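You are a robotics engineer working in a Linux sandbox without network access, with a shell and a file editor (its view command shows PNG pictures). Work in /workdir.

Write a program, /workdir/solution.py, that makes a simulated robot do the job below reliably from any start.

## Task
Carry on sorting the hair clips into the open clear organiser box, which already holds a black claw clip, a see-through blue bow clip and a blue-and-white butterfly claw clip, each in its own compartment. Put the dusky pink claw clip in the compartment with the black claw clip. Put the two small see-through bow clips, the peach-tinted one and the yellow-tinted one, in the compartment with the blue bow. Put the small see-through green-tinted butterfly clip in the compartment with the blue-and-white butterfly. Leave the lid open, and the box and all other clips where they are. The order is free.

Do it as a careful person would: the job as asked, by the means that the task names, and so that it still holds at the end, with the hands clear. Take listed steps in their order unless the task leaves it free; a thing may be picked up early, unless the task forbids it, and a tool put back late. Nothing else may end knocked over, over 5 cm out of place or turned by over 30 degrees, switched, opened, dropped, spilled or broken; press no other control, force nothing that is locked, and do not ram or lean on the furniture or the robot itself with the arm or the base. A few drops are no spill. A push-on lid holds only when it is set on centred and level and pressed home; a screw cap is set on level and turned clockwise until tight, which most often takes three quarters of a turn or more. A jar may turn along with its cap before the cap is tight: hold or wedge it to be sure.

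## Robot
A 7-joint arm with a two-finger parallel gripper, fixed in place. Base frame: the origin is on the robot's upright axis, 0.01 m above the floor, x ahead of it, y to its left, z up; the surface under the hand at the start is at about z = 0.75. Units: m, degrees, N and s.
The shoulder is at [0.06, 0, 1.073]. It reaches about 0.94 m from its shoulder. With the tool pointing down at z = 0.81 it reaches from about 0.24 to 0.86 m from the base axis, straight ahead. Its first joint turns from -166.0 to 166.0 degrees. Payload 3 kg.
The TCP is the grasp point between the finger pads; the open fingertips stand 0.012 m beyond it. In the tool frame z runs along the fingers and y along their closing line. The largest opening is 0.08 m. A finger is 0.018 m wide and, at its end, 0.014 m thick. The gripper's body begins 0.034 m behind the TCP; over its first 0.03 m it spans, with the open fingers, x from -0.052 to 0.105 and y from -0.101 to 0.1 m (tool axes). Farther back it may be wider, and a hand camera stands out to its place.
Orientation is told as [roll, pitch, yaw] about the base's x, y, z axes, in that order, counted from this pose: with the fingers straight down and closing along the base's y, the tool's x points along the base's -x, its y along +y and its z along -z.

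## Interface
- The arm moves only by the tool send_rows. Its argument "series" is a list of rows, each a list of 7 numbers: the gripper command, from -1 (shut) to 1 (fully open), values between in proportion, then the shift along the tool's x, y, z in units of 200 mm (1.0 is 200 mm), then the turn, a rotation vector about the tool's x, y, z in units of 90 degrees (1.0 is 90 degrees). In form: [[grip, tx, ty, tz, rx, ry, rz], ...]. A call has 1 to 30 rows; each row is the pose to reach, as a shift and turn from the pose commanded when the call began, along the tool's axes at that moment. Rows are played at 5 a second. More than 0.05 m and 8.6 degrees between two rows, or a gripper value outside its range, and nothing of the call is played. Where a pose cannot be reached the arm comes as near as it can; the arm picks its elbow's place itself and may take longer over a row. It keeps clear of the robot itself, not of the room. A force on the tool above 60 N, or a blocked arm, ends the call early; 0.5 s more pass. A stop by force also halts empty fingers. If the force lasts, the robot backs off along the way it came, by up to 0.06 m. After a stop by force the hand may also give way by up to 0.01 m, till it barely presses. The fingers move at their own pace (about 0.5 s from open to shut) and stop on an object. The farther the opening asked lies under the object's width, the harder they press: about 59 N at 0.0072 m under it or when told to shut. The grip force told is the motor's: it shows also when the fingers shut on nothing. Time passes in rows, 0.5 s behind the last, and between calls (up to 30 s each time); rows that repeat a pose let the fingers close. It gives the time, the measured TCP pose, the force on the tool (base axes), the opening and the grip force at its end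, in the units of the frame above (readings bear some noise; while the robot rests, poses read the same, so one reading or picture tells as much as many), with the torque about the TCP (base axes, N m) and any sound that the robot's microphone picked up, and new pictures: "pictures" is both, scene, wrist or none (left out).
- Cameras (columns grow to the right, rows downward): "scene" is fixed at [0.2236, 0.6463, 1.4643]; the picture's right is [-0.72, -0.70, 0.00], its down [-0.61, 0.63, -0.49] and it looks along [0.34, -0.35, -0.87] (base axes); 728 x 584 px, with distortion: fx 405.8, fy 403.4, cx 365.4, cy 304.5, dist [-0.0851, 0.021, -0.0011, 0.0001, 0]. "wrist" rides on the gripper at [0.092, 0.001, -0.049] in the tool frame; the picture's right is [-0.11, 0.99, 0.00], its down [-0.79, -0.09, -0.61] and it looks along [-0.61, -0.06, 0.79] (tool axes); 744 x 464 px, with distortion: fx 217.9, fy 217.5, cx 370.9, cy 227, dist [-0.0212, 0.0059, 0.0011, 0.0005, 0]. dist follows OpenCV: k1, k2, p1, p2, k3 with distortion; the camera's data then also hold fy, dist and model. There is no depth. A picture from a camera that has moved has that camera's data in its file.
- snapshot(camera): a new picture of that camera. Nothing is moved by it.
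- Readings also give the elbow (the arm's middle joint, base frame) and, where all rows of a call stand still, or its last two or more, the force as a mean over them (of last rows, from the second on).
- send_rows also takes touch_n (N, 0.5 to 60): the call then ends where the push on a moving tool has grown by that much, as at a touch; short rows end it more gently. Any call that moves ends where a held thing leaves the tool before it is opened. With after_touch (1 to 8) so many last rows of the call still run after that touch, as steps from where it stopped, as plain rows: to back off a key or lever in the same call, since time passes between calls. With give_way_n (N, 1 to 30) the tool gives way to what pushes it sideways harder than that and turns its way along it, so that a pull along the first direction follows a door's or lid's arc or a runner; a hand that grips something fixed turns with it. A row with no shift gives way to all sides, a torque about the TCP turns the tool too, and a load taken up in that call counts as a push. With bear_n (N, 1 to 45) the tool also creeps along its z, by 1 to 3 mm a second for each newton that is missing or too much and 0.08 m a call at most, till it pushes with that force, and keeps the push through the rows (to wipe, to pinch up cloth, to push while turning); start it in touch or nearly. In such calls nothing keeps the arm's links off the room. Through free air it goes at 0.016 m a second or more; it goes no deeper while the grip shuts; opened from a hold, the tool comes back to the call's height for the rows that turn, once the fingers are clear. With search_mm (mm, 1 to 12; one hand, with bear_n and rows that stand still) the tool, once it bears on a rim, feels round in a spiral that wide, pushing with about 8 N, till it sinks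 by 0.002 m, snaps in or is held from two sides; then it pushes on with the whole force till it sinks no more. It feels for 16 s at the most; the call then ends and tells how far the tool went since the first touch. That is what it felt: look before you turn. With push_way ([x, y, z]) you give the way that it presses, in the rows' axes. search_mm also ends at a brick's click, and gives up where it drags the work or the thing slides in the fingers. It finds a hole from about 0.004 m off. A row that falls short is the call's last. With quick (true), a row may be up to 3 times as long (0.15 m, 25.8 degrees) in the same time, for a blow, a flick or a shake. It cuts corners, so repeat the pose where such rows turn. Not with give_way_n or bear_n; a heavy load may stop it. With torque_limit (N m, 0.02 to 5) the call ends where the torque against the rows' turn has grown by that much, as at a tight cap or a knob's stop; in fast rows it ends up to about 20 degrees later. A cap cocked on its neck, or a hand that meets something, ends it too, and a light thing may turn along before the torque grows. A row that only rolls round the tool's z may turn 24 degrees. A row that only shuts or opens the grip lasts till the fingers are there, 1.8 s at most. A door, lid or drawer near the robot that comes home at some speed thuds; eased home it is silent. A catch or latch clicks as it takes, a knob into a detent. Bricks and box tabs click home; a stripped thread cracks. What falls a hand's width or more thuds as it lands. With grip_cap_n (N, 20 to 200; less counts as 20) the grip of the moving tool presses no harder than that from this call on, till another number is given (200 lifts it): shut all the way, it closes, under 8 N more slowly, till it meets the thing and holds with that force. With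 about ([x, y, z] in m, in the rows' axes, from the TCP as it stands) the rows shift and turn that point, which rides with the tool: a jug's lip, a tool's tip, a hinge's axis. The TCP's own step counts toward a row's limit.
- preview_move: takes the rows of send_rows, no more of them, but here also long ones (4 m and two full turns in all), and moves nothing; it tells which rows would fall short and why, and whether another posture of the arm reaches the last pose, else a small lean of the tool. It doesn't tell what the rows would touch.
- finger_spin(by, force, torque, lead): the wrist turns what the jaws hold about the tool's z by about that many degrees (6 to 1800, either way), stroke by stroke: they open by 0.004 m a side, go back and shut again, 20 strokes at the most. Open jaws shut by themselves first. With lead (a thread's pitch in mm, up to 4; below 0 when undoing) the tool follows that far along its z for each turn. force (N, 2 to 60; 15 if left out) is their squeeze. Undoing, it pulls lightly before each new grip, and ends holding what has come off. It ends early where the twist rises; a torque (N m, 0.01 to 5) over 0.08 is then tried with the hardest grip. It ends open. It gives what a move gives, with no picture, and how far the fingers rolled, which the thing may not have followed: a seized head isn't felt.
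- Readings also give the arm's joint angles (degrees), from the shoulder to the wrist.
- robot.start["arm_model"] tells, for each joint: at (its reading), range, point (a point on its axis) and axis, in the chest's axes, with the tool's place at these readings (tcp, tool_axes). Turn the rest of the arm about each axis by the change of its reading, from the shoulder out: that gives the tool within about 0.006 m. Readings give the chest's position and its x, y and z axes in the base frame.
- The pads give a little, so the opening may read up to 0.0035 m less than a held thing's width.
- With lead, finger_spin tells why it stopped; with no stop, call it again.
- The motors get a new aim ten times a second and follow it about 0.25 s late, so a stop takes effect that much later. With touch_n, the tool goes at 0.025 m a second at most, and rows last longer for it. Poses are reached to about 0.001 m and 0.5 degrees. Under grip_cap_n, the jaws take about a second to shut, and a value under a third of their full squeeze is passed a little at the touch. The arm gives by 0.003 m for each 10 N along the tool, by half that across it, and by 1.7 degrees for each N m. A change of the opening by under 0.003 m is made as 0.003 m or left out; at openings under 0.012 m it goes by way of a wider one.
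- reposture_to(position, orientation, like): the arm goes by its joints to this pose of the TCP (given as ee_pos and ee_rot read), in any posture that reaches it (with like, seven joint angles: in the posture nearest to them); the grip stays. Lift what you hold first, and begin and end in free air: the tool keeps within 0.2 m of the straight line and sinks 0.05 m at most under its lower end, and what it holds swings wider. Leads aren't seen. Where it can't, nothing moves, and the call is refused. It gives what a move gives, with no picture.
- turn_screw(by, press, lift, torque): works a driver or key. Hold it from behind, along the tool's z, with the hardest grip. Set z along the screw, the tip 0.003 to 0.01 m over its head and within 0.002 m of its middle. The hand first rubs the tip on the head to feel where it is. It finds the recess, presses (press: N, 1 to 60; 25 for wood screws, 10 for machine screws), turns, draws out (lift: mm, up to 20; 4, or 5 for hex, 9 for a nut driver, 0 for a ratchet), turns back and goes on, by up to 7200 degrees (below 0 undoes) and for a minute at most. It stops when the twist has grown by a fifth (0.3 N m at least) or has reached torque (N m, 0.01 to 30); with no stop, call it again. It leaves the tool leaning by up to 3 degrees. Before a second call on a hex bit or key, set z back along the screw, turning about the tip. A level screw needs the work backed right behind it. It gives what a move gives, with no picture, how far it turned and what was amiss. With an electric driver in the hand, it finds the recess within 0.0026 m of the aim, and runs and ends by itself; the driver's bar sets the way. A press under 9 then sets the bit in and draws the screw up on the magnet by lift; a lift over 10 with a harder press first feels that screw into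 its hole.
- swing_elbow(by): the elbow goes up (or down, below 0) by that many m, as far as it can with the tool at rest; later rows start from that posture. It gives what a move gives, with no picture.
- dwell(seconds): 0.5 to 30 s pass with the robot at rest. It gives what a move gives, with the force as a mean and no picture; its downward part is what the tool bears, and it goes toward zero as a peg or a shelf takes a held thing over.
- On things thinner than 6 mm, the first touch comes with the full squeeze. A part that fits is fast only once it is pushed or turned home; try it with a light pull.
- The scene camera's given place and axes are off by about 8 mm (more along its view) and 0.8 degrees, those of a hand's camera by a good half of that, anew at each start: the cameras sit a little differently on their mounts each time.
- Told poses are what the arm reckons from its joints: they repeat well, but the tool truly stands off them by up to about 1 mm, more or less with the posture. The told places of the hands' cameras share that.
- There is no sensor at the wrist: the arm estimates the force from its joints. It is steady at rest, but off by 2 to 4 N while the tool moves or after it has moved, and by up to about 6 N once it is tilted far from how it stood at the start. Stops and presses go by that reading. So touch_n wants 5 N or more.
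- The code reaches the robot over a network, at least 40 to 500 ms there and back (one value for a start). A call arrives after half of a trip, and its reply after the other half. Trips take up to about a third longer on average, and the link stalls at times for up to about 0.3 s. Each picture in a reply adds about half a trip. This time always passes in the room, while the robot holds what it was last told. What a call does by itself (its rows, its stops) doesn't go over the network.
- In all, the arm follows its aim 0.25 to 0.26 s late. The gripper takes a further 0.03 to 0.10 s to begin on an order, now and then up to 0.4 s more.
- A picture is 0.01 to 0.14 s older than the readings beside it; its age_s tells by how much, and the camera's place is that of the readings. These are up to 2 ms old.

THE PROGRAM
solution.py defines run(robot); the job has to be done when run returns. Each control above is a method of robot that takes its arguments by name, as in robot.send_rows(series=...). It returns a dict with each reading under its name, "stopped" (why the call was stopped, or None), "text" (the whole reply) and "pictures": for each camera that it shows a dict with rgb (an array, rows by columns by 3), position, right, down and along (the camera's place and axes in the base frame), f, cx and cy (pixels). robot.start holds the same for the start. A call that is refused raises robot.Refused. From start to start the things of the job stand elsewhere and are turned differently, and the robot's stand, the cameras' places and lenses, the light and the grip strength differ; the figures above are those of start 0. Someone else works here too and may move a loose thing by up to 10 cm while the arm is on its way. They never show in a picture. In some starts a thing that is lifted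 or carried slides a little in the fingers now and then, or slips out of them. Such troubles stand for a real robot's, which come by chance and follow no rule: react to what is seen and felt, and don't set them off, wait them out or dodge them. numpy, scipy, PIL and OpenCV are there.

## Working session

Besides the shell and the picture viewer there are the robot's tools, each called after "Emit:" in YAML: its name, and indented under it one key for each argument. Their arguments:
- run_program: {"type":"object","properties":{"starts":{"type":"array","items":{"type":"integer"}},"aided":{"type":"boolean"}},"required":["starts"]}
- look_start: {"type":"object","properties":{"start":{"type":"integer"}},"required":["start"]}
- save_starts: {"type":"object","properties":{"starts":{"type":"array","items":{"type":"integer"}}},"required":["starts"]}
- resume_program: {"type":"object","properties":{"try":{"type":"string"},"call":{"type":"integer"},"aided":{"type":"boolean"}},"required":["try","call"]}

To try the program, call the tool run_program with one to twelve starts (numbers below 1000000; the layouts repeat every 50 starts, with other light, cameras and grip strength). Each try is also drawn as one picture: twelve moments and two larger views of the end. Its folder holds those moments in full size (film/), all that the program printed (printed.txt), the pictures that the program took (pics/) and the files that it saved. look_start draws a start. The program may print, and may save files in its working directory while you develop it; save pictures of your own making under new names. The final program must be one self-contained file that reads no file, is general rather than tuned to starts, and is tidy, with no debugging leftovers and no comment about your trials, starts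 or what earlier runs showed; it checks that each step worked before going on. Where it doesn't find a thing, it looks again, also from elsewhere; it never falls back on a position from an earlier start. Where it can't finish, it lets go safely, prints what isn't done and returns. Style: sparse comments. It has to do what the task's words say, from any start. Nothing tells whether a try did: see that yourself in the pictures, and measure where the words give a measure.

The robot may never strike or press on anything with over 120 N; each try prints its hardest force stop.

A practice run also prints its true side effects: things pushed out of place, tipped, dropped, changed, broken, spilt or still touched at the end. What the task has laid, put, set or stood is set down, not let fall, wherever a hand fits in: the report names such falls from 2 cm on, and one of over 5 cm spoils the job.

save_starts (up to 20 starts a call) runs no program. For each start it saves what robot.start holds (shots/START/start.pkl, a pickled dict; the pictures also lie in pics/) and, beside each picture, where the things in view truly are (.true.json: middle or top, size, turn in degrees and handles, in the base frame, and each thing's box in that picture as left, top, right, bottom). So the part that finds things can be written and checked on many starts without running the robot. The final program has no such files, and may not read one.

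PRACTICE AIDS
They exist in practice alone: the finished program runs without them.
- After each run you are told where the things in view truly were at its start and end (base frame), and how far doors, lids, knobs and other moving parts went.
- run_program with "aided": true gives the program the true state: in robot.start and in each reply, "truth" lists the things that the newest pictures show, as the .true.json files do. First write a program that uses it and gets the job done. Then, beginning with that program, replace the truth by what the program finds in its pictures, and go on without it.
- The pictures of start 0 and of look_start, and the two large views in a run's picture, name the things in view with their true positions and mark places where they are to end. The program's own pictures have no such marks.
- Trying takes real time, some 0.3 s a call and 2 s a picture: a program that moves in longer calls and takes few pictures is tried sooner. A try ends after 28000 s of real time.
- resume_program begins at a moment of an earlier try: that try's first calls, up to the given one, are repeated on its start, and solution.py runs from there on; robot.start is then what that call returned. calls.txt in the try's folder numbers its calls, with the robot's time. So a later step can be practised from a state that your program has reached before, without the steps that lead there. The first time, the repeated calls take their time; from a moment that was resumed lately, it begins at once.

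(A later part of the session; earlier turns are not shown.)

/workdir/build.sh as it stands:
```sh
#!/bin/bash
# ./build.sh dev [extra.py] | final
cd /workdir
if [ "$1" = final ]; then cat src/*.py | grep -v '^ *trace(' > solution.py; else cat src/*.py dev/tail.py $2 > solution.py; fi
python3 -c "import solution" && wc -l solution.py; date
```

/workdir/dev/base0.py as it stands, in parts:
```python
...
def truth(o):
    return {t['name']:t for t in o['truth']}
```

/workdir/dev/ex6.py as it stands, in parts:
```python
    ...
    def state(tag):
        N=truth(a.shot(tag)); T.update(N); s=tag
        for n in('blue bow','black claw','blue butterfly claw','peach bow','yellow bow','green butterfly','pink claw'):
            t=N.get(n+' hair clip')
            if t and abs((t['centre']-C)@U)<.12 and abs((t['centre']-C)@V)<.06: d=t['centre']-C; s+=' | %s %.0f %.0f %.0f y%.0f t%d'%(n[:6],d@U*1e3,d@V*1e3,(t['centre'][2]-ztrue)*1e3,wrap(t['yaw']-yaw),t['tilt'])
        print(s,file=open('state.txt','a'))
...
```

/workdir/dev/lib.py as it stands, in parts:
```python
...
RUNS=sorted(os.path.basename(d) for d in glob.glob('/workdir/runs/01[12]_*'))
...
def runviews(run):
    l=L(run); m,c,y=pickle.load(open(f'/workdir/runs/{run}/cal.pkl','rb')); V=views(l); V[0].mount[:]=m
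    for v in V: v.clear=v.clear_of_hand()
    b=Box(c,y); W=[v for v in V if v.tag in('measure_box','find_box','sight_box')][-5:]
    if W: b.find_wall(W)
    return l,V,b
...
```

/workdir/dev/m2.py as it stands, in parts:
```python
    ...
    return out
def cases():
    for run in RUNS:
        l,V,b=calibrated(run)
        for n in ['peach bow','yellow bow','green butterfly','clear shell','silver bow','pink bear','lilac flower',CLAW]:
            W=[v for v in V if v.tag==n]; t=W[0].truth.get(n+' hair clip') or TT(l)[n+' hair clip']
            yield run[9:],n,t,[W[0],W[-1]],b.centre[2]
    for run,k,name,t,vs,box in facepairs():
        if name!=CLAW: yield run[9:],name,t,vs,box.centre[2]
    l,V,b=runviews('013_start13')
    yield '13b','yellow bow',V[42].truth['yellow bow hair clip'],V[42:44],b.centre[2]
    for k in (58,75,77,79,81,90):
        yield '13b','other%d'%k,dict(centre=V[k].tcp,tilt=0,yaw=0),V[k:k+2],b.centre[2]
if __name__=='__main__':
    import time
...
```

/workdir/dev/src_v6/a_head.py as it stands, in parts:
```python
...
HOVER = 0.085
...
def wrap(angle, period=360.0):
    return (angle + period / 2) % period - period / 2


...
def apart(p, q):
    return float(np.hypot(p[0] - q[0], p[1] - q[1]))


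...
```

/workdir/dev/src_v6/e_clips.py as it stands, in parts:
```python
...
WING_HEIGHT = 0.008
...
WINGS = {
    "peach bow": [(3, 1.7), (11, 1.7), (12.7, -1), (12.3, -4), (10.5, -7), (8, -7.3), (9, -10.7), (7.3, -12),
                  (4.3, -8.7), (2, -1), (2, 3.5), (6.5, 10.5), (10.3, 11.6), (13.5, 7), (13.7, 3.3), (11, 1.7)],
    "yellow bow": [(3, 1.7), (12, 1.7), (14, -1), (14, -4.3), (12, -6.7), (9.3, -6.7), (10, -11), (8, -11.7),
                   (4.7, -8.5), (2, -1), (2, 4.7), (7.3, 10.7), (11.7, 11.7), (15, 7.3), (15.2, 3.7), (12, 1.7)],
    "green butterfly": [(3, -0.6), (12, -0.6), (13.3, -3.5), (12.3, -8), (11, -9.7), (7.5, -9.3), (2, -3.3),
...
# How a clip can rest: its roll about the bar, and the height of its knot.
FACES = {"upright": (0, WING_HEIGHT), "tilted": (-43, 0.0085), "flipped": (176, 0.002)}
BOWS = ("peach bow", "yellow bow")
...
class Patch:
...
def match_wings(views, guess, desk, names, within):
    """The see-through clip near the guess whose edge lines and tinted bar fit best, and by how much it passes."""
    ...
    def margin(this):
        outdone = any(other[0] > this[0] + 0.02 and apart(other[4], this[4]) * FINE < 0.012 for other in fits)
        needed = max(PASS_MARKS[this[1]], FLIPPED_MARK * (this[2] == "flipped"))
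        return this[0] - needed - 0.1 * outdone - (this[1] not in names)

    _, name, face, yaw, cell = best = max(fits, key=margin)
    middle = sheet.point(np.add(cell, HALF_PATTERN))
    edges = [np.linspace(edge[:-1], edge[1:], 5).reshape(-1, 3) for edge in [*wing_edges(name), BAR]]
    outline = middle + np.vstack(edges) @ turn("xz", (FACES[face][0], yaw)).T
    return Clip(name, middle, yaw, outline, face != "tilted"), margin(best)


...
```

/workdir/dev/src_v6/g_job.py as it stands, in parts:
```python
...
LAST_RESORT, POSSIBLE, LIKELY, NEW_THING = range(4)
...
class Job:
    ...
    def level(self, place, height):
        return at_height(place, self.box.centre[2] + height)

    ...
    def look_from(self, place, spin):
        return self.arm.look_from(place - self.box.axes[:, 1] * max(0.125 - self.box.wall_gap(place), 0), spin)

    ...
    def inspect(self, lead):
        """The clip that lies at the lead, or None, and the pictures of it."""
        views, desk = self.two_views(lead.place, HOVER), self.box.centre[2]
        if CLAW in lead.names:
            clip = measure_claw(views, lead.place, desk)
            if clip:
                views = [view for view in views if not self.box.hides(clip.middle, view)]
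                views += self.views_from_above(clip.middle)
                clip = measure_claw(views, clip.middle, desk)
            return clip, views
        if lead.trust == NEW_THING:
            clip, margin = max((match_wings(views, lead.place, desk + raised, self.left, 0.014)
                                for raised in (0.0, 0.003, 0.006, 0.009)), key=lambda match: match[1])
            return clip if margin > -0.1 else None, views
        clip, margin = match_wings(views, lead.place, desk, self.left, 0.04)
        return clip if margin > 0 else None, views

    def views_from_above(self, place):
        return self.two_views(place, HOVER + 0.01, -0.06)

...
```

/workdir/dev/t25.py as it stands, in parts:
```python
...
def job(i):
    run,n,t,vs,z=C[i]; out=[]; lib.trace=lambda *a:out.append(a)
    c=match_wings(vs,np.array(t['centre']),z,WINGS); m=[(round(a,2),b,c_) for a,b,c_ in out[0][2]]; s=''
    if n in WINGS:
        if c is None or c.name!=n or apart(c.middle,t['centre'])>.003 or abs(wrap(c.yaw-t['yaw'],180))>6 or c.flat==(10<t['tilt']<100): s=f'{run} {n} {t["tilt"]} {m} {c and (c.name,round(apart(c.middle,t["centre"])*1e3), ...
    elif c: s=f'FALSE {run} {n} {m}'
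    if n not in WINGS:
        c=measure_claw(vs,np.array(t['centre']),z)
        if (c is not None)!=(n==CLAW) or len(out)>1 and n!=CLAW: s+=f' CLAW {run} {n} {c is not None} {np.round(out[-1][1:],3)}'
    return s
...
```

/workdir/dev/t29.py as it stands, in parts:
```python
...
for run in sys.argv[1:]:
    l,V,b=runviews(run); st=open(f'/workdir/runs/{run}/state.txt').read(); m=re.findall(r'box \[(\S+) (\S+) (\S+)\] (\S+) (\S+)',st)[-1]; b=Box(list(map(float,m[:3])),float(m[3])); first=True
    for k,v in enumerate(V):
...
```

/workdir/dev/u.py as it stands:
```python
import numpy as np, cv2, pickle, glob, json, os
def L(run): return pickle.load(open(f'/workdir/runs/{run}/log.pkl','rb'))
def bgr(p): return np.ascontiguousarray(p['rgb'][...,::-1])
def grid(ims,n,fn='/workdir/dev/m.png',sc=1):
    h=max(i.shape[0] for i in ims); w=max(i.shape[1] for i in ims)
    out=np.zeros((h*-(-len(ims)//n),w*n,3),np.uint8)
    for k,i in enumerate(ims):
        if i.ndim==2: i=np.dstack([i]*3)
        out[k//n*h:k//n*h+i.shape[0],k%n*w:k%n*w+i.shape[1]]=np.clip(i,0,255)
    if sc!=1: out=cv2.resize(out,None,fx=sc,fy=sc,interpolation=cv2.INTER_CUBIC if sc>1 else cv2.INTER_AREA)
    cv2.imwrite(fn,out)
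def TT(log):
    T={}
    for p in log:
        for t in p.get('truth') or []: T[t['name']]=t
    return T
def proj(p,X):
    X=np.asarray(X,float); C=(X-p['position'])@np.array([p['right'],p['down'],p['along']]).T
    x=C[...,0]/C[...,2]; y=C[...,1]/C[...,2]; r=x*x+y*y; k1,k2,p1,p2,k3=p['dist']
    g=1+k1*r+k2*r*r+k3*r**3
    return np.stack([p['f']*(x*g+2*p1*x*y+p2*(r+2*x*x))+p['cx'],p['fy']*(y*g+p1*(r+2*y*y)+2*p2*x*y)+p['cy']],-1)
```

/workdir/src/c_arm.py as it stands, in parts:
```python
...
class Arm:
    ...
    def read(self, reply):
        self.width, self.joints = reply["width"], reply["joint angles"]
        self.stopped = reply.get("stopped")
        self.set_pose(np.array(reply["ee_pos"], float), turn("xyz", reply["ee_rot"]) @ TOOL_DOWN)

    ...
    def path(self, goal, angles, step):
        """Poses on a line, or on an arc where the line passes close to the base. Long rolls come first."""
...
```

View /tmp/a.png

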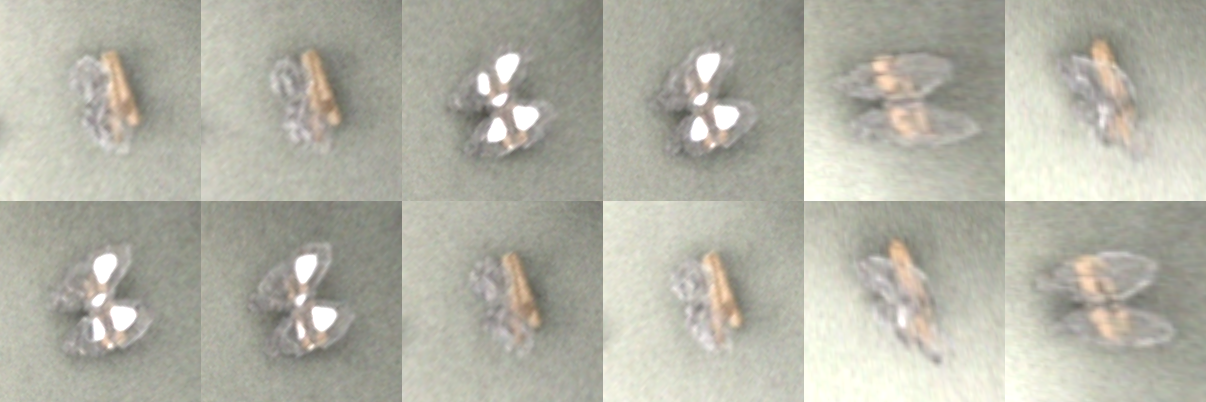

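```bash
cd /workdir/dev; cat > t62.py <<'EOF'
from lib import *
import lib
lib.FACES['other']=(35,0.0085); lib.FACES['m35']=(-35,0.0085)
for run,ks in (('045_start300',(24,28,66,81)),('044_start300',(25,37))):
    l,V,box=runviews(run)
    for k in ks:
        t=V[k].truth['peach bow hair clip']; out=[]; lib.trace=lambda *a:out.append(a)
        c,m=match_wings(V[k:k+2],np.array(t['centre']),box.centre[2],WINGS,.04)
        print(run,k,[(round(a,2),b,d) for a,b,d in out[0][2]],round(apart(c.middle,t['centre'])*1e3),wrap(c.yaw-t['yaw']))
EOF
python3 t62.py; ls ../runs/*/log.pkl | cut -d/ -f3 | tr '\n' ' '; nproc; cat ../runs/*/state.txt | grep -c ' match '
```

```text
045_start300 24 [(0.5, 'pea', 'ot'), (0.46, 'pea', 'm3'), (0.43, 'pea', 'up')] 1 4.0
045_start300 28 [(0.54, 'pea', 'ot'), (0.47, 'pea', 'm3'), (0.46, 'pea', 'fl')] 1 1.0
045_start300 66 [(0.45, 'pea', 'ot'), (0.44, 'pea', 'm3'), (0.41, 'pea', 'ti')] 2 4.0
045_start300 81 [(0.49, 'pea', 'ot'), (0.43, 'pea', 'm3'), (0.42, 'pea', 'up')] 1 4.0
044_start300 25 [(0.64, 'pea', 'ot'), (0.51, 'pea', 'ti'), (0.49, 'pea', 'm3')] 1 1.0
044_start300 37 [(0.63, 'pea', 'ot'), (0.5, 'pea', 'ti'), (0.49, 'pea', 'm3')] 0 1.0
003_start0 004_start1 004_start12 004_start4 004_start7 005_start0 006_start0 007_start10 008_start3 009_start10 009_start3 009_start6 010_start10 010_start3 011_start13 011_start19 012_start0 012_start12 012_start14 012_start15 012_start18 012_start21 012_start22 012_start25 012_start26 012_start28 012_start4 012_start7 013_start12 013_start3 023_start59 034_start101 038_start253 044_start300 045_start300 2
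2069
```

```bash
cd /workdir; python3 - <<'EOF'
p='src/e_clips.py'; s=open(p).read()
s=s.replace('''FACES = {"upright": (0, WING_HEIGHT), "tilted": (-43, 0.0085), "flipped": (176, 0.002)}''','''FACES = {"upright": (0, WING_HEIGHT), "nodding": (-43, 0.0085), "reclining": (35, 0.0085), "flipped": (176, 0.002)}''')
s=s.replace('''outline, face != "tilted"), margin(best)''','''outline, face in ("upright", "flipped")), margin(best)''')
open(p,'w').write(s)
EOF
grep -n tilted src/*.py; cd dev; sed -n '/^def cases/,/^if __name__/p' m2.py; cat > t63.py <<'EOF'
from lib import *
import lib
cv2.setNumThreads(1)
lib.RUNS=RUNS=[r for r in RUNS if os.path.exists(f'/workdir/runs/{r}/log.pkl')]
src=open('m2.py').read(); facepairs=lambda:[]; exec(src[src.index('def cases'):src.index("if __name__")])
C=[(run,n,np.array(t['centre']),vs,z) for run,n,t,vs,z in cases()]
import re
for run in ('045_start300','023_start59','034_start101','038_start253'):
    l,V,box=runviews(run)
    for line in open(f'/workdir/runs/{run}/state.txt'):
        m=re.match(r' *\d+ p(\d+) match \[(.*?)\]',line)
        if m: k=int(m[1]); C.append((run,'?',np.array(m[2].split(),float),V[k-2:k],box.centre[2]))
def job(i):
    run,n,g,vs,z=C[i]; out=[]; lib.trace=lambda *a:out.append(a)
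    c,mg=match_wings(vs,g,z,WINGS,.04); m=[(round(a,2),b,c_) for a,b,c_ in out[0][2]][:2]
    t=vs[0].truth.get(c.name+' hair clip'); right=t is not None and apart(t['centre'],c.middle)<.004 or n==c.name and apart(g,c.middle)<.004
    if mg>0 and not right: return f'FALSE {run} {n} {m}'
    if mg>-.06 and not right: return f'near {run} {n} {m}'
    if mg<=0 and (n in WINGS or right): return f'MISS {run} {n} {m}'
    if right and n in WINGS and not c.flat: return f'face {run} {n} {m}'
from multiprocessing import Pool
print(len(C))
for s in Pool(2).map(job,range(len(C))):
    if s: print(s)
EOF
timeout 550 python3 t63.py
```

```text
def cases():
    for run in RUNS:
        l,V,b=calibrated(run)
        for n in ['peach bow','yellow bow','green butterfly','clear shell','silver bow','pink bear','lilac flower',CLAW]:
            W=[v for v in V if v.tag==n]; t=W[0].truth.get(n+' hair clip') or TT(l)[n+' hair clip']
            yield run[9:],n,t,[W[0],W[-1]],b.centre[2]
    for run,k,name,t,vs,box in facepairs():
        if name!=CLAW: yield run[9:],name,t,vs,box.centre[2]
    l,V,b=runviews('013_start13')
    yield '13b','yellow bow',V[42].truth['yellow bow hair clip'],V[42:44],b.centre[2]
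    for k in (58,75,77,79,81,90):
        yield '13b','other%d'%k,dict(centre=V[k].tcp,tilt=0,yaw=0),V[k:k+2],b.centre[2]
if __name__=='__main__':Traceback (most recent call last):
  File "/workdir/dev/t63.py", line 6, in <module>
    C=[(run,n,np.array(t['centre']),vs,z) for run,n,t,vs,z in cases()]
                                                              ~~~~~^^
  File "<string>", line 9, in cases
  File "/workdir/dev/lib.py", line 21, in runviews
    l=L(run); m,c,y=pickle.load(open(f'/workdir/runs/{run}/cal.pkl','rb')); V=views(l); V[0].mount[:]=m
  File "/workdir/dev/u.py", line 2, in L
    def L(run): return pickle.load(open(f'/workdir/runs/{run}/log.pkl','rb'))
                                   ~~~~^^^^^^^^^^^^^^^^^^^^^^^^^^^^^^^^^^^^^
FileNotFoundError: [Errno 2] No such file or directory: '/workdir/runs/013_start13/log.pkl'
```

```bash
cd /workdir/dev; sed -i "s/src.index(\"if __name__\")/src.index('    for run,k,name,t,vs,box in facepairs')/" t63.py; timeout 570 python3 t63.py
```

```text
Traceback (most recent call last):
  File "/workdir/dev/t63.py", line 9, in <module>
    l,V,box=runviews(run)
            ~~~~~~~~^^^^^
  File "/workdir/dev/lib.py", line 24, in runviews
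    if W: b.find_wall(W)
          ~~~~~~~~~~~^^^
  File "/workdir/src/d_box.py", line 129, in find_wall
    self.wall_yaw = max(self.yaw + np.arange(-35, 36), key=strength)
                        ~~~~~~~~~^~~~~~~~~~~~~~~~~~~~
TypeError: unsupported operand type(s) for +: 'NoneType' and 'int'
```

```bash
cd /workdir/dev; sed -i "s/'023_start59',//" t63.py; timeout 570 python3 t63.py
```

```text
144
near 13 pink bear [(0.37, 'pea', 'no'), (0.37, 'pea', 'fl')]
FALSE 19 pink bear [(0.36, 'gre', 'up'), (0.35, 'gre', 'no')]
near 19 lilac flower [(0.37, 'gre', 'fl'), (0.35, 'pea', 'no')]
near 0 lilac flower [(0.41, 'pea', 'no'), (0.4, 'pea', 'up')]
FALSE 12 green butterfly [(0.4, 'gre', 'up'), (0.29, 'gre', 'fl')]
near 14 pink bear [(0.37, 'pea', 'fl'), (0.34, 'pea', 'no')]
near 15 pink bear [(0.42, 'pea', 'fl'), (0.39, 'pea', 'no')]
near 21 pink bear [(0.4, 'pea', 'fl'), (0.39, 'pea', 're')]
near 25 pink bear [(0.34, 'yel', 'up'), (0.34, 'pea', 'fl')]
near 26 silver bow [(0.34, 'pea', 'no'), (0.33, 'yel', 'up')]
near 4 pink bear [(0.37, 'pea', 'no'), (0.35, 'pea', 'up')]
MISS 045_start300 ? [(0.44, 'pea', 're'), (0.41, 'pea', 'no')]
MISS 045_start300 ? [(0.46, 'pea', 're'), (0.42, 'pea', 'no')]
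near 045_start300 ? [(0.33, 'gre', 'up'), (0.32, 'gre', 'no')]
```

```bash
cd /workdir; python3 - <<'EOF'
p='src/g_job.py'; s=open(p).read()
old='''        clip, margin = match_wings(views, lead.place, desk, self.left, 0.04)
        return'''
new='''        clip, margin = match_wings(views, lead.place, desk, self.left, 0.04)
        if -0.08 < margin <= 0 and lead.trust == LIKELY:  # glare can spoil a match from one side
            views = [self.look_from(self.level(clip.middle, HOVER), spin) for spin in (0, 180)]
            clip, margin = match_wings(views, clip.middle, desk, self.left, 0.014)
        return'''
assert s.count(old)==1
open(p,'w').write(s.replace(old,new))
EOF
./build.sh dev; df -h /workdir | tail -1
```

```text
1344 solution.py
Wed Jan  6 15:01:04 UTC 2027
/dev/vda        252G  2.7G   79G   4% /
```

Emit:
run_program:
  starts: [322,312,321,336,357,327,315,313]
  aided: true

```text
start 322: the program ran to its end; ended at 367 s after 197 calls; force stops 0; side effects: none; picture: runs/046_start322/film.png
truly, at the start (base frame, m): pink claw hair clip middle [0.76, -0.197, 0.761], turned -71.0 degrees; organiser box first compartment top [0.781, -0.337, 0.758], turned -139.0 degrees; peach bow hair clip middle [0.698, -0.148, 0.762], turned -143.0 degrees; organiser box third compartment top [0.724, -0.386, 0.758], turned -139.0 degrees; organiser box fifth compartment top [0.667, -0.435, 0.758], turned -139.0 degrees; yellow bow hair clip middle [0.603, -0.149, 0.762], turned 32.0 degrees; white plush rabbit middle [0.43, -0.432, 0.772]; cotton bud tub lid middle [0.28, -0.699, 0.841], turned 140.0 degrees; pink plush hair clip jaw middle [0.508, -0.482, 0.789], turned to -0.0 degrees (shut 0.0, open 24.0); silver bow hair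 clip middle [0.456, -0.314, 0.762], turned -45.0 degrees; pink plush hair clip middle [0.511, -0.485, 0.785], turned -40.0 degrees; cotton bud tub middle [0.28, -0.699, 0.799], turned 140.0 degrees; pink plush middle [0.52, -0.479, 0.768]
truly, at the end (base frame, m): pink claw hair clip middle [0.774, -0.332, 0.764], turned -54.0 degrees; organiser box first compartment top [0.78, -0.337, 0.758], turned -140.0 degrees; peach bow hair clip middle [0.721, -0.379, 0.765], turned 169.0 degrees; organiser box third compartment top [0.723, -0.385, 0.758], turned -140.0 degrees; organiser box fifth compartment top [0.666, -0.434, 0.758], turned -140.0 degrees; yellow bow hair clip middle [0.709, -0.368, 0.769], turned -9.0 degrees; pink claw hair clip jaw middle [0.775, -0.33, 0.778], turned to -0.0 degrees (shut 0.0, open 52.0); black claw hair clip jaw middle [0.798, -0.357, 0.773], turned to -0.0 degrees (shut 0.0, open 52.0); black claw hair clip middle [0.797, -0.356, 0.764], turned -139.0 degrees; yellow bow hair clip jaw middle [0.706, -0.367, 0.774], turned to -0.0 degrees (shut 0.0, open 24.0); blue bow hair clip middle [0.737, -0.399, 0.771], turned -148.0 degrees; clear organiser box middle [0.707, -0.395, 0.783], turned -140.0 degrees; yellow box handle middle [0.761, -0.458, 0.786], turned to 0.3 degrees (shut 0.0, open 90.0); organiser box lid middle [0.777, -0.477, 0.787], turned to 194.0 degrees (shut 0.0, open 194.0); blue butterfly claw hair clip jaw middle [0.676, -0.446, 0.782], turned to -0.0 degrees (shut 0.0, open 52.0); frosted flat hair clip jaw middle [0.64, -0.312, 0.761], turned to -0.0 degrees (shut 0.0, open 26.0)
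truly, parts that move: pink plush hair clip jaw turns from 0 (shut) to 24 (open) degrees: -0 at the start, -0 to -0 on the way, -0 at the end; pink claw hair clip jaw turns from 0 (shut) to 52 (open) degrees: -0 at the start, -0 to -0 on the way, -0 at the end; yellow bow hair clip jaw turns from 0 (shut) to 24 (open) degrees: -0 at the start, -0 to -0 on the way, -0 at the end; clear shell hair clip jaw turns from 0 (shut) to 24 (open) degrees: -0 at the start, -0 to -0 on the way, -0 at the end; frosted flat hair clip jaw turns from 0 (shut) to 26 (open) degrees: -0 at the start, -0 to -0 on the way, -0 at the end; blue butterfly claw hair clip jaw turns from 0 (shut) to 52 (open) degrees: -0 at the start, -0 to -0 on the way, -0 at the end; black flat hair clip jaw turns from 0 (shut) to 26 (open) degrees: -0 at the start, -0 to -0 on the way, -0 at the end; blue star hair clip jaw turns from 0 (shut) to 24 (open) degrees: -0 at the start, -0 to -0 on the way, -0 at the end
Trying again: the clip has slipped out

start 312: the program ran to its end; ended at 113 s after 36 calls; force stops 0; side effects: none; picture: runs/046_start312/film.png
truly, at the start (base frame, m): pink claw hair clip middle [0.672, 0.34, 0.757], turned -16.0 degrees; organiser box first compartment top [0.772, 0.239, 0.754], turned -93.0 degrees; peach bow hair clip middle [0.581, 0.357, 0.757], turned -38.0 degrees; organiser box third compartment top [0.768, 0.164, 0.754], turned -93.0 degrees; green butterfly hair clip middle [0.585, 0.429, 0.757], turned 25.0 degrees; organiser box fifth compartment top [0.765, 0.089, 0.754], turned -93.0 degrees; yellow bow hair clip middle [0.706, 0.451, 0.757], turned 120.0 degrees
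truly, at the end (base frame, m): pink claw hair clip middle [0.672, 0.34, 0.757], turned -16.0 degrees; organiser box first compartment top [0.772, 0.239, 0.754], turned -93.0 degrees; peach bow hair clip middle [0.581, 0.357, 0.757], turned -38.0 degrees; organiser box third compartment top [0.768, 0.164, 0.754], turned -93.0 degrees; green butterfly hair clip middle [0.585, 0.429, 0.757], turned 25.0 degrees; organiser box fifth compartment top [0.765, 0.089, 0.754], turned -93.0 degrees; yellow bow hair clip middle [0.706, 0.451, 0.757], turned 120.0 degrees
truly, parts that move: black flat hair clip jaw turns from 0 (shut) to 26 (open) degrees: -0 at the start, -0 to -0 on the way, -0 at the end; frosted flat hair clip jaw turns from 0 (shut) to 26 (open) degrees: -0 at the start, -0 to -0 on the way, -0 at the end; blue butterfly claw hair clip jaw turns from 0 (shut) to 52 (open) degrees: -0 at the start, -0 to -0 on the way, -0 at the end; blue star hair clip jaw turns from 0 (shut) to 24 (open) degrees: -0 at the start, -0 to -0 on the way, -0 at the end; pink claw hair clip jaw turns from 0 (shut) to 52 (open) degrees: -0 at the start, -0 to -0 on the way, -0 at the end; pink bear hair clip jaw turns from 0 (shut) to 24 (open) degrees: -0 at the start, -0 to -0 on the way, -0 at the end; pink plush hair clip jaw turns from 0 (shut) to 24 (open) degrees: -0 at the start, -0 to -0 on the way, -0 at the end; pink basket right handle turns from 0 (shut) to 100 (open) degrees: -0 at the start, -0 to -0 on the way, -0 at the end
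Stopping: the box was not found
Not done: the peach bow clip was not seen to end in its compartment.
Not done: the yellow bow clip was not seen to end in its compartment.
Not done: the green butterfly clip was not seen to end in its compartment.
Not done: the pink claw clip was not seen to end in its compartment.

start 321: the program ran to its end; ended at 572 s after 315 calls; force stops 0; side effects: pink claw hair clip was let fall 2 cm into its place; picture: runs/046_start321/film.png
truly, at the start (base frame, m): pink claw hair clip middle [0.71, -0.293, 0.764], turned -68.0 degrees; organiser box first compartment top [0.705, -0.424, 0.761], turned -129.0 degrees; peach bow hair clip middle [0.676, -0.248, 0.764], turned -125.0 degrees; organiser box third compartment top [0.658, -0.482, 0.761], turned -129.0 degrees; green butterfly hair clip middle [0.402, -0.328, 0.764], turned 108.0 degrees; organiser box fifth compartment top [0.611, -0.54, 0.761], turned -129.0 degrees; yellow bow hair clip middle [0.646, -0.309, 0.764], turned -74.0 degrees; silver bow hair clip middle [0.42, -0.387, 0.765], turned -85.0 degrees; white plush rabbit middle [0.363, -0.49, 0.775]; cream spotted bow hair clip middle [0.457, -0.348, 0.767], turned -52.0 degrees; pink plush hair clip jaw middle [0.432, -0.551, 0.792], turned to -0.0 degrees (shut 0.0, open 24.0); long pale pink hair clip middle [0.496, -0.377, 0.764], turned -50.0 degrees; pink bear hair clip middle [0.499, -0.349, 0.766], turned -140.0 degrees; pink flat hair clip jaw middle [0.493, -0.442, 0.77], turned to -0.0 degrees (shut 0.0, open 26.0); pink plush hair clip middle [0.435, -0.554, 0.788], turned -49.0 degrees; blue flat hair clip jaw middle [0.485, -0.445, 0.763], turned to -0.0 degrees (shut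 0.0, open 26.0)
truly, at the end (base frame, m): pink claw hair clip middle [0.686, -0.41, 0.779], turned 133.0 degrees; organiser box first compartment top [0.703, -0.426, 0.761], turned -129.0 degrees; peach bow hair clip middle [0.65, -0.477, 0.767], turned -51.0 degrees; organiser box third compartment top [0.656, -0.484, 0.761], turned -129.0 degrees; green butterfly hair clip middle [0.596, -0.536, 0.775], turned 133.0 degrees; organiser box fifth compartment top [0.609, -0.542, 0.761], turned -129.0 degrees; yellow bow hair clip middle [0.652, -0.48, 0.778], turned -73.0 degrees; pink claw hair clip jaw middle [0.676, -0.419, 0.779], turned to -0.0 degrees (shut 0.0, open 52.0); black claw hair clip jaw middle [0.723, -0.442, 0.775], turned to -0.0 degrees (shut 0.0, open 52.0); black claw hair clip middle [0.721, -0.441, 0.766], turned -131.0 degrees; blue bow hair clip middle [0.671, -0.496, 0.774], turned -127.0 degrees; clear organiser box middle [0.642, -0.497, 0.785], turned -129.0 degrees; blue bow hair clip jaw middle [0.674, -0.494, 0.768], turned to -0.0 degrees (shut 0.0, open 24.0); yellow box handle middle [0.706, -0.549, 0.789], turned to 0.3 degrees (shut 0.0, open 90.0); organiser box lid middle [0.725, -0.564, 0.789], turned to 194.0 degrees (shut 0.0, open 194.0); frosted flat hair clip jaw middle [0.586, -0.396, 0.763], turned to -0.0 degrees (shut 0.0, open 26.0)
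truly, parts that move: pink plush hair clip jaw turns from 0 (shut) to 24 (open) degrees: -0 at the start, -0 to -0 on the way, -0 at the end; pink flat hair clip jaw turns from 0 (shut) to 26 (open) degrees: -0 at the start, -0 to -0 on the way, -0 at the end; blue flat hair clip jaw turns from 0 (shut) to 26 (open) degrees: -0 at the start, -0 to -0 on the way, -0 at the end; pink claw hair clip jaw turns from 0 (shut) to 52 (open) degrees: -0 at the start, -0 to -0 on the way, -0 at the end; black flat hair clip jaw turns from 0 (shut) to 26 (open) degrees: -0 at the start, -0 to -0 on the way, -0 at the end; frosted flat hair clip jaw turns from 0 (shut) to 26 (open) degrees: -0 at the start, -0 to -0 on the way, -0 at the end; blue star hair clip jaw turns from 0 (shut) to 24 (open) degrees: -0 at the start, -0 to -0 on the way, -0 at the end; blue butterfly claw hair clip jaw turns from 0 (shut) to 52 (open) degrees: -0 at the start, -0 to -0 on the way, -0 at the end
Trying again: the fingers shut on nothing
Trying again: the clip does not show in its compartment
Trying again: the clip does not sit right in the fingers
Trying again: the clip does not sit right in the fingers
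Trying again: the clip does not sit right in the fingers
Trying again: the clip has slipped out

start 336: the program ran to its end; ended at 440 s after 212 calls; force stops 0; side effects: clip green was dropped, not set down; green butterfly hair clip was let fall 6 cm into its place; picture: runs/046_start336/film.png
truly, at the start (base frame, m): pink claw hair clip middle [0.685, 0.33, 0.763], turned -19.0 degrees; organiser box first compartment top [0.743, 0.244, 0.759], turned -74.0 degrees; peach bow hair clip middle [0.539, 0.306, 0.763], turned -76.0 degrees; organiser box third compartment top [0.764, 0.172, 0.759], turned -74.0 degrees; green butterfly hair clip middle [0.552, 0.404, 0.763], turned -76.0 degrees; organiser box fifth compartment top [0.784, 0.099, 0.759], turned -74.0 degrees; yellow bow hair clip middle [0.757, 0.368, 0.763], turned 88.0 degrees; pink bear hair clip middle [0.578, 0.125, 0.764], turned -92.0 degrees; cream spotted bow hair clip middle [0.55, 0.095, 0.765], turned -4.0 degrees; black flat hair clip jaw middle [0.628, 0.152, 0.767], turned to -0.0 degrees (shut 0.0, open 26.0); blue star hair clip middle [0.615, 0.13, 0.763], turned -102.0 degrees; cream spotted bow hair clip jaw middle [0.546, 0.097, 0.759], turned to -0.0 degrees (shut 0.0, open 24.0); black flat hair clip middle [0.632, 0.145, 0.764], turned -42.0 degrees; long pale pink hair clip middle [0.597, 0.104, 0.763], turned -2.0 degrees; blue star hair clip jaw middle [0.613, 0.131, 0.759], turned to -0.0 degrees (shut 0.0, open 24.0); lilac flower hair clip middle [0.626, 0.102, 0.769], turned 9.0 degrees
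truly, at the end (base frame, m): pink claw hair clip middle [0.739, 0.242, 0.766], turned 19.0 degrees; organiser box first compartment top [0.746, 0.246, 0.759], turned -72.0 degrees; peach bow hair clip middle [0.76, 0.17, 0.766], turned 13.0 degrees; organiser box third compartment top [0.769, 0.174, 0.759], turned -72.0 degrees; green butterfly hair clip middle [0.772, 0.099, 0.764], turned 44.0 degrees; organiser box fifth compartment top [0.792, 0.103, 0.759], turned -72.0 degrees; yellow bow hair clip middle [0.766, 0.175, 0.777], turned -161.0 degrees; pink claw hair clip jaw middle [0.738, 0.244, 0.779], turned to -0.0 degrees (shut 0.0, open 52.0); black claw hair clip jaw middle [0.772, 0.254, 0.774], turned to -0.0 degrees (shut 0.0, open 52.0); black claw hair clip middle [0.77, 0.253, 0.765], turned -73.0 degrees; blue bow hair clip middle [0.788, 0.182, 0.772], turned -85.0 degrees; clear organiser box middle [0.772, 0.155, 0.784], turned -72.0 degrees; blue bow hair clip jaw middle [0.788, 0.185, 0.767], turned to -0.0 degrees (shut 0.0, open 24.0); yellow box handle middle [0.85, 0.181, 0.788], turned to 0.3 degrees (shut 0.0, open 90.0); frosted flat hair clip jaw middle [0.668, 0.161, 0.762], turned to -0.0 degrees (shut 0.0, open 26.0); organiser box lid middle [0.874, 0.188, 0.788], turned to 194.0 degrees (shut 0.0, open 194.0)
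truly, parts that move: black flat hair clip jaw turns from 0 (shut) to 26 (open) degrees: -0 at the start, -0 to -0 on the way, -0 at the end; cream spotted bow hair clip jaw turns from 0 (shut) to 24 (open) degrees: -0 at the start, -0 to -0 on the way, -0 at the end; blue star hair clip jaw turns from 0 (shut) to 24 (open) degrees: -0 at the start, -0 to -0 on the way, -0 at the end; frosted flat hair clip jaw turns from 0 (shut) to 26 (open) degrees: -0 at the start, -0 to -0 on the way, -0 at the end; blue butterfly claw hair clip jaw turns from 0 (shut) to 52 (open) degrees: -0 at the start, -0 to -0 on the way, -0 at the end; yellow box handle turns from 0 (shut) to 90 (open) degrees: 0.3 at the start, 0.3 to 0.3 on the way, 0.3 at the end; organiser box lid turns from 0 (shut) to 194 (open) degrees: 194 at the start, 194 to 194 on the way, 194 at the end; black claw hair clip jaw turns from 0 (shut) to 52 (open) degrees: -0 at the start, -0 to -0 on the way, -0 at the end
Trying again: the clip has slipped out

start 357: the program ran to its end; ended at 301 s after 163 calls; force stops 0; side effects: none; picture: runs/046_start357/film.png
truly, at the start (base frame, m): pink claw hair clip middle [0.622, 0.243, 0.774], turned -24.0 degrees; organiser box first compartment top [0.703, 0.153, 0.771], turned -65.0 degrees; peach bow hair clip middle [0.53, 0.243, 0.774], turned 23.0 degrees; organiser box third compartment top [0.735, 0.085, 0.771], turned -65.0 degrees; green butterfly hair clip middle [0.713, 0.458, 0.774], turned 156.0 degrees; organiser box fifth compartment top [0.766, 0.017, 0.771], turned -65.0 degrees; yellow bow hair clip middle [0.662, 0.365, 0.774], turned -15.0 degrees; pink bear hair clip middle [0.545, 0.018, 0.776], turned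 -85.0 degrees; cream spotted bow hair clip middle [0.521, -0.015, 0.777], turned 3.0 degrees; lilac flower hair clip middle [0.596, 0.0, 0.781], turned 15.0 degrees; long pale pink hair clip middle [0.567, 0.0, 0.774], turned 4.0 degrees; cream spotted bow hair clip jaw middle [0.517, -0.014, 0.77], turned to -0.0 degrees (shut 0.0, open 24.0); blue star hair clip middle [0.58, 0.027, 0.775], turned -96.0 degrees; silver bow hair clip middle [0.509, -0.059, 0.775], turned -67.0 degrees; black flat hair clip jaw middle [0.59, 0.05, 0.779], turned to -0.0 degrees (shut 0.0, open 26.0); black flat hair clip middle [0.595, 0.043, 0.776], turned -36.0 degrees
truly, at the end (base frame, m): pink claw hair clip middle [0.698, 0.148, 0.777], turned 23.0 degrees; organiser box first compartment top [0.703, 0.153, 0.771], turned -65.0 degrees; peach bow hair clip middle [0.724, 0.08, 0.777], turned 0.0 degrees; organiser box third compartment top [0.734, 0.085, 0.771], turned -65.0 degrees; organiser box fifth compartment top [0.766, 0.017, 0.771], turned -65.0 degrees; yellow bow hair clip middle [0.732, 0.078, 0.787], turned 20.0 degrees; pink claw hair clip jaw middle [0.696, 0.151, 0.791], turned to -0.0 degrees (shut 0.0, open 52.0); black claw hair clip jaw middle [0.729, 0.165, 0.785], turned to -0.0 degrees (shut 0.0, open 52.0); black claw hair clip middle [0.727, 0.164, 0.776], turned -66.0 degrees; yellow bow hair clip jaw middle [0.73, 0.083, 0.785], turned to -0.0 degrees (shut 0.0, open 24.0); blue bow hair clip middle [0.751, 0.094, 0.784], turned -73.0 degrees; clear organiser box middle [0.739, 0.066, 0.795], turned -65.0 degrees; yellow box handle middle [0.814, 0.101, 0.799], turned to 0.3 degrees (shut 0.0, open 90.0); organiser box lid middle [0.837, 0.112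, 0.799], turned to 194.0 degrees (shut 0.0, open 194.0); blue butterfly claw hair clip jaw middle [0.78, 0.022, 0.794], turned to -0.0 degrees (shut 0.0, open 52.0); black flat hair clip jaw middle [0.59, 0.05, 0.779], turned to -0.0 degrees (shut 0.0, open 26.0)
truly, parts that move: cream spotted bow hair clip jaw turns from 0 (shut) to 24 (open) degrees: -0 at the start, -0 to -0 on the way, -0 at the end; black flat hair clip jaw turns from 0 (shut) to 26 (open) degrees: -0 at the start, -0 to -0 on the way, -0 at the end; black claw hair clip jaw turns from 0 (shut) to 52 (open) degrees: -0 at the start, -0 to -0 on the way, -0 at the end; pink claw hair clip jaw turns from 0 (shut) to 52 (open) degrees: -0 at the start, -0 to -0 on the way, -0 at the end; yellow box handle turns from 0 (shut) to 90 (open) degrees: 0.3 at the start, 0.3 to 0.3 on the way, 0.3 at the end; blue butterfly claw hair clip jaw turns from 0 (shut) to 52 (open) degrees: -0 at the start, -0 to -0 on the way, -0 at the end; organiser box lid turns from 0 (shut) to 194 (open) degrees: 194 at the start, 194 to 194 on the way, 194 at the end; frosted flat hair clip jaw turns from 0 (shut) to 26 (open) degrees: -0 at the start, -0 to -0 on the way, -0 at the end

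start 327: the program ran to its end; ended at 413 s after 209 calls; force stops 0; side effects: green butterfly hair clip was let fall 3 cm into its place; picture: runs/046_start327/film.png
truly, at the start (base frame, m): pink claw hair clip middle [0.469, -0.594, 0.76], turned -102.0 degrees; organiser box first compartment top [0.376, -0.679, 0.757], turned -171.0 degrees; peach bow hair clip middle [0.461, -0.455, 0.761], turned -19.0 degrees; organiser box third compartment top [0.302, -0.691, 0.757], turned -171.0 degrees; green butterfly hair clip middle [0.566, -0.607, 0.761], turned -50.0 degrees; organiser box fifth compartment top [0.228, -0.703, 0.757], turned -171.0 degrees; yellow bow hair clip middle [0.506, -0.398, 0.761], turned -81.0 degrees; silver bow hair clip middle [0.167, -0.432, 0.761], turned -78.0 degrees; cream spotted bow hair clip middle [0.206, -0.489, 0.763], turned -86.0 degrees; pink flat hair clip jaw middle [0.154, -0.542, 0.766], turned to -0.0 degrees (shut 0.0, open 26.0); pink flat hair clip middle [0.154, -0.535, 0.76], turned 88.0 degrees; pink bear hair clip middle [0.24, -0.512, 0.762], turned -174.0 degrees; blue flat hair clip jaw middle [0.146, -0.542, 0.759], turned to -0.0 degrees (shut 0.0, open 26.0); blue flat hair clip middle [0.143, -0.534, 0.755], turned 111.0 degrees; long pale pink hair clip middle [0.222, -0.534, 0.76], turned -84.0 degrees; white plush rabbit middle [0.049, -0.554, 0.771]
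truly, at the end (base frame, m): pink claw hair clip middle [0.373, -0.669, 0.763], turned -85.0 degrees; organiser box first compartment top [0.376, -0.679, 0.757], turned -171.0 degrees; peach bow hair clip middle [0.3, -0.688, 0.763], turned 153.0 degrees; organiser box third compartment top [0.302, -0.691, 0.757], turned -171.0 degrees; yellow bow hair clip middle [0.305, -0.675, 0.77], turned -96.0 degrees; pink claw hair clip jaw middle [0.375, -0.669, 0.777], turned to -0.0 degrees (shut 0.0, open 52.0); black claw hair clip jaw middle [0.38, -0.705, 0.771], turned to -0.0 degrees (shut 0.0, open 52.0); black claw hair clip middle [0.38, -0.703, 0.762], turned -173.0 degrees; blue bow hair clip middle [0.306, -0.708, 0.77], turned -176.0 degrees; yellow bow hair clip jaw middle [0.302, -0.677, 0.765], turned to -0.0 degrees (shut 0.0, open 24.0); clear organiser box middle [0.283, -0.691, 0.782], turned -171.0 degrees; yellow box handle middle [0.296, -0.773, 0.785], turned to 0.4 degrees (shut 0.0, open 90.0); organiser box lid middle [0.3, -0.797, 0.786], turned to 194.0 degrees (shut 0.0, open 194.0); blue butterfly claw hair clip jaw middle [0.23, -0.718, 0.781], turned to -0.0 degrees (shut 0.0, open 52.0); black flat hair clip jaw middle [0.28, -0.561, 0.759], turned to -0.0 degrees (shut 0.0, open 26.0); black flat hair clip middle [0.275, -0.566, 0.755], turned -137.0 degrees
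truly, parts that move: pink flat hair clip jaw turns from 0 (shut) to 26 (open) degrees: -0 at the start, -0 to -0 on the way, -0 at the end; blue flat hair clip jaw turns from 0 (shut) to 26 (open) degrees: -0 at the start, -0 to -0 on the way, -0 at the end; yellow bow hair clip jaw turns from 0 (shut) to 24 (open) degrees: -0 at the start, -0 to -0 on the way, -0 at the end; pink claw hair clip jaw turns from 0 (shut) to 52 (open) degrees: -0 at the start, -0 to -0 on the way, -0 at the end; clear shell hair clip jaw turns from 0 (shut) to 24 (open) degrees: -0 at the start, -0 to -0 on the way, -0 at the end; black claw hair clip jaw turns from 0 (shut) to 52 (open) degrees: -0 at the start, -0 to -0 on the way, -0 at the end; black flat hair clip jaw turns from 0 (shut) to 26 (open) degrees: -0 at the start, -0 to -0 on the way, -0 at the end; blue star hair clip jaw turns from 0 (shut) to 24 (open) degrees: -0 at the start, -0 to -0 on the way, -0 at the end
Trying again: the fingers shut on nothing

start 315: the program ran to its end; ended at 478 s after 229 calls; force stops 0; side effects: green butterfly hair clip was let fall 4 cm into its place; picture: runs/046_start315/film.png
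truly, at the start (base frame, m): pink claw hair clip middle [0.454, -0.602, 0.775], turned -114.0 degrees; organiser box first compartment top [0.317, -0.707, 0.772], turned -173.0 degrees; peach bow hair clip middle [0.579, -0.553, 0.775], turned -44.0 degrees; organiser box third compartment top [0.243, -0.715, 0.772], turned -173.0 degrees; green butterfly hair clip middle [0.374, -0.441, 0.775], turned 102.0 degrees; organiser box fifth compartment top [0.168, -0.724, 0.772], turned -173.0 degrees; yellow bow hair clip middle [0.077, -0.45, 0.775], turned -133.0 degrees; white plush rabbit middle [0.023, -0.561, 0.785]; pink plush hair clip jaw middle [0.048, -0.65, 0.802], turned to -0.0 degrees (shut 0.0, open 24.0); pink plush hair clip middle [0.049, -0.654, 0.798], turned -82.0 degrees; pink flat hair clip jaw middle [0.132, -0.569, 0.78], turned to -0.0 degrees (shut 0.0, open 26.0); silver bow hair clip middle [0.136, -0.51, 0.776], turned -164.0 degrees; pink flat hair clip middle [0.129, -0.563, 0.775], turned 111.0 degrees; blue flat hair clip jaw middle [0.124, -0.573, 0.774], turned to -0.0 degrees (shut 0.0, open 26.0); blue flat hair clip middle [0.119, -0.567, 0.77], turned 133.0 degrees; pink plush middle [0.059, -0.656, 0.782]
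truly, at the end (base frame, m): pink claw hair clip middle [0.318, -0.698, 0.778], turned 94.0 degrees; organiser box first compartment top [0.318, -0.706, 0.772], turned -173.0 degrees; peach bow hair clip middle [0.243, -0.706, 0.778], turned -87.0 degrees; organiser box third compartment top [0.244, -0.715, 0.772], turned -173.0 degrees; green butterfly hair clip middle [0.167, -0.696, 0.777], turned -119.0 degrees; organiser box fifth compartment top [0.169, -0.724, 0.772], turned -173.0 degrees; yellow bow hair clip middle [0.23, -0.71, 0.784], turned -87.0 degrees; pink claw hair clip jaw middle [0.316, -0.699, 0.792], turned to -0.0 degrees (shut 0.0, open 52.0); black claw hair clip jaw middle [0.321, -0.735, 0.786], turned to -0.0 degrees (shut 0.0, open 52.0); black claw hair clip middle [0.321, -0.733, 0.777], turned -177.0 degrees; blue bow hair clip middle [0.247, -0.734, 0.784], turned 180.0 degrees; yellow bow hair clip jaw middle [0.236, -0.71, 0.785], turned to -0.0 degrees (shut 0.0, open 24.0); clear organiser box middle [0.225, -0.714, 0.796], turned -173.0 degrees; yellow box handle middle [0.234, -0.796, 0.8], turned to 0.3 degrees (shut 0.0, open 90.0); organiser box lid middle [0.237, -0.821, 0.8], turned to 194.0 degrees (shut 0.0, open 194.0); frosted flat hair clip jaw middle [0.252, -0.596, 0.774], turned to -0.0 degrees (shut 0.0, open 26.0)
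truly, parts that move: pink plush hair clip jaw turns from 0 (shut) to 24 (open) degrees: -0 at the start, -0 to -0 on the way, -0 at the end; pink flat hair clip jaw turns from 0 (shut) to 26 (open) degrees: -0 at the start, -0 to -0 on the way, -0 at the end; blue flat hair clip jaw turns from 0 (shut) to 26 (open) degrees: -0 at the start, -0 to -0 on the way, -0 at the end; pink claw hair clip jaw turns from 0 (shut) to 52 (open) degrees: -0 at the start, -0 to -0 on the way, -0 at the end; clear shell hair clip jaw turns from 0 (shut) to 24 (open) degrees: -0 at the start, -0 to -0 on the way, -0 at the end; black flat hair clip jaw turns from 0 (shut) to 26 (open) degrees: -0 at the start, -0 to -0 on the way, -0 at the end; frosted flat hair clip jaw turns from 0 (shut) to 26 (open) degrees: -0 at the start, -0 to -0 on the way, -0 at the end; black claw hair clip jaw turns from 0 (shut) to 52 (open) degrees: -0 at the start, -0 to -0 on the way, -0 at the end
Trying again: the clip has slipped out
Trying again: the clip does not sit right in the fingers

start 313: the program ran to its end; ended at 450 s after 245 calls; force stops 0; side effects: green butterfly hair clip was let fall 3 cm into its place; picture: runs/046_start313/film.png
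truly, at the start (base frame, m): pink claw hair clip middle [0.614, 0.496, 0.774], turned -18.0 degrees; organiser box first compartment top [0.73, 0.409, 0.771], turned -77.0 degrees; peach bow hair clip middle [0.525, 0.404, 0.774], turned 2.0 degrees; organiser box third compartment top [0.747, 0.336, 0.771], turned -77.0 degrees; green butterfly hair clip middle [0.618, 0.627, 0.774], turned 116.0 degrees; organiser box fifth compartment top [0.764, 0.263, 0.771], turned -77.0 degrees; yellow bow hair clip middle [0.619, 0.711, 0.774], turned -125.0 degrees; white plush rabbit middle [0.591, 0.081, 0.784]; pink plush hair clip jaw middle [0.68, 0.107, 0.801], turned to -0.0 degrees (shut 0.0, open 24.0); blue flat hair clip jaw middle [0.577, 0.154, 0.773], turned to -0.0 degrees (shut 0.0, open 26.0); pink flat hair clip jaw middle [0.582, 0.16, 0.78], turned to -0.0 degrees (shut 0.0, open 26.0); blue flat hair clip middle [0.569, 0.158, 0.769], turned 156.0 degrees; pink plush hair clip middle [0.684, 0.108, 0.798], turned 9.0 degrees; pink flat hair clip middle [0.577, 0.165, 0.774], turned 133.0 degrees; blue gift box lid middle [0.634, -0.333, 0.812], turned -75.0 degrees; cotton bud tub lid middle [0.729, -0.287, 0.853], turned -169.0 degrees
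truly, at the end (base frame, m): pink claw hair clip middle [0.723, 0.407, 0.777], turned 13.0 degrees; organiser box first compartment top [0.73, 0.41, 0.771], turned -77.0 degrees; peach bow hair clip middle [0.742, 0.332, 0.777], turned 96.0 degrees; organiser box third compartment top [0.746, 0.337, 0.771], turned -77.0 degrees; green butterfly hair clip middle [0.735, 0.257, 0.776], turned -26.0 degrees; organiser box fifth compartment top [0.763, 0.263, 0.771], turned -77.0 degrees; yellow bow hair clip middle [0.744, 0.333, 0.787], turned -172.0 degrees; pink claw hair clip jaw middle [0.722, 0.409, 0.791], turned to -0.0 degrees (shut 0.0, open 52.0); black claw hair clip jaw middle [0.757, 0.416, 0.785], turned to -0.0 degrees (shut 0.0, open 52.0); black claw hair clip middle [0.755, 0.416, 0.776], turned -79.0 degrees; blue bow hair clip middle [0.764, 0.342, 0.784], turned -84.0 degrees; yellow bow hair clip jaw middle [0.743, 0.334, 0.781], turned to -0.0 degrees (shut 0.0, open 24.0); clear organiser box middle [0.747, 0.318, 0.795], turned -77.0 degrees; yellow box handle middle [0.828, 0.336, 0.799], turned to 0.4 degrees (shut 0.0, open 90.0); organiser box lid middle [0.852, 0.342, 0.799], turned to 194.0 degrees (shut 0.0, open 194.0); blue butterfly claw hair clip jaw middle [0.778, 0.266, 0.794], turned to -0.0 degrees (shut 0.0, open 52.0)
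truly, parts that move: pink plush hair clip jaw turns from 0 (shut) to 24 (open) degrees: -0 at the start, -0 to -0 on the way, -0 at the end; blue flat hair clip jaw turns from 0 (shut) to 26 (open) degrees: -0 at the start, -0 to -0 on the way, -0 at the end; pink flat hair clip jaw turns from 0 (shut) to 26 (open) degrees: -0 at the start, -0 to -0 on the way, -0 at the end; frosted flat hair clip jaw turns from 0 (shut) to 26 (open) degrees: -0 at the start, -0 to -0 on the way, -0 at the end; lilac flower hair clip jaw turns from 0 (shut) to 24 (open) degrees: -0 at the start, -0 to -0 on the way, -0 at the end; black flat hair clip jaw turns from 0 (shut) to 26 (open) degrees: -0 at the start, -0 to -0 on the way, -0 at the end; blue butterfly claw hair clip jaw turns from 0 (shut) to 52 (open) degrees: -0 at the start, -0 to -0 on the way, -0 at the end; yellow box handle turns from 0 (shut) to 90 (open) degrees: 0.3 at the start, 0.3 to 0.4 on the way, 0.4 at the end
Trying again: the fingers shut on nothing
```

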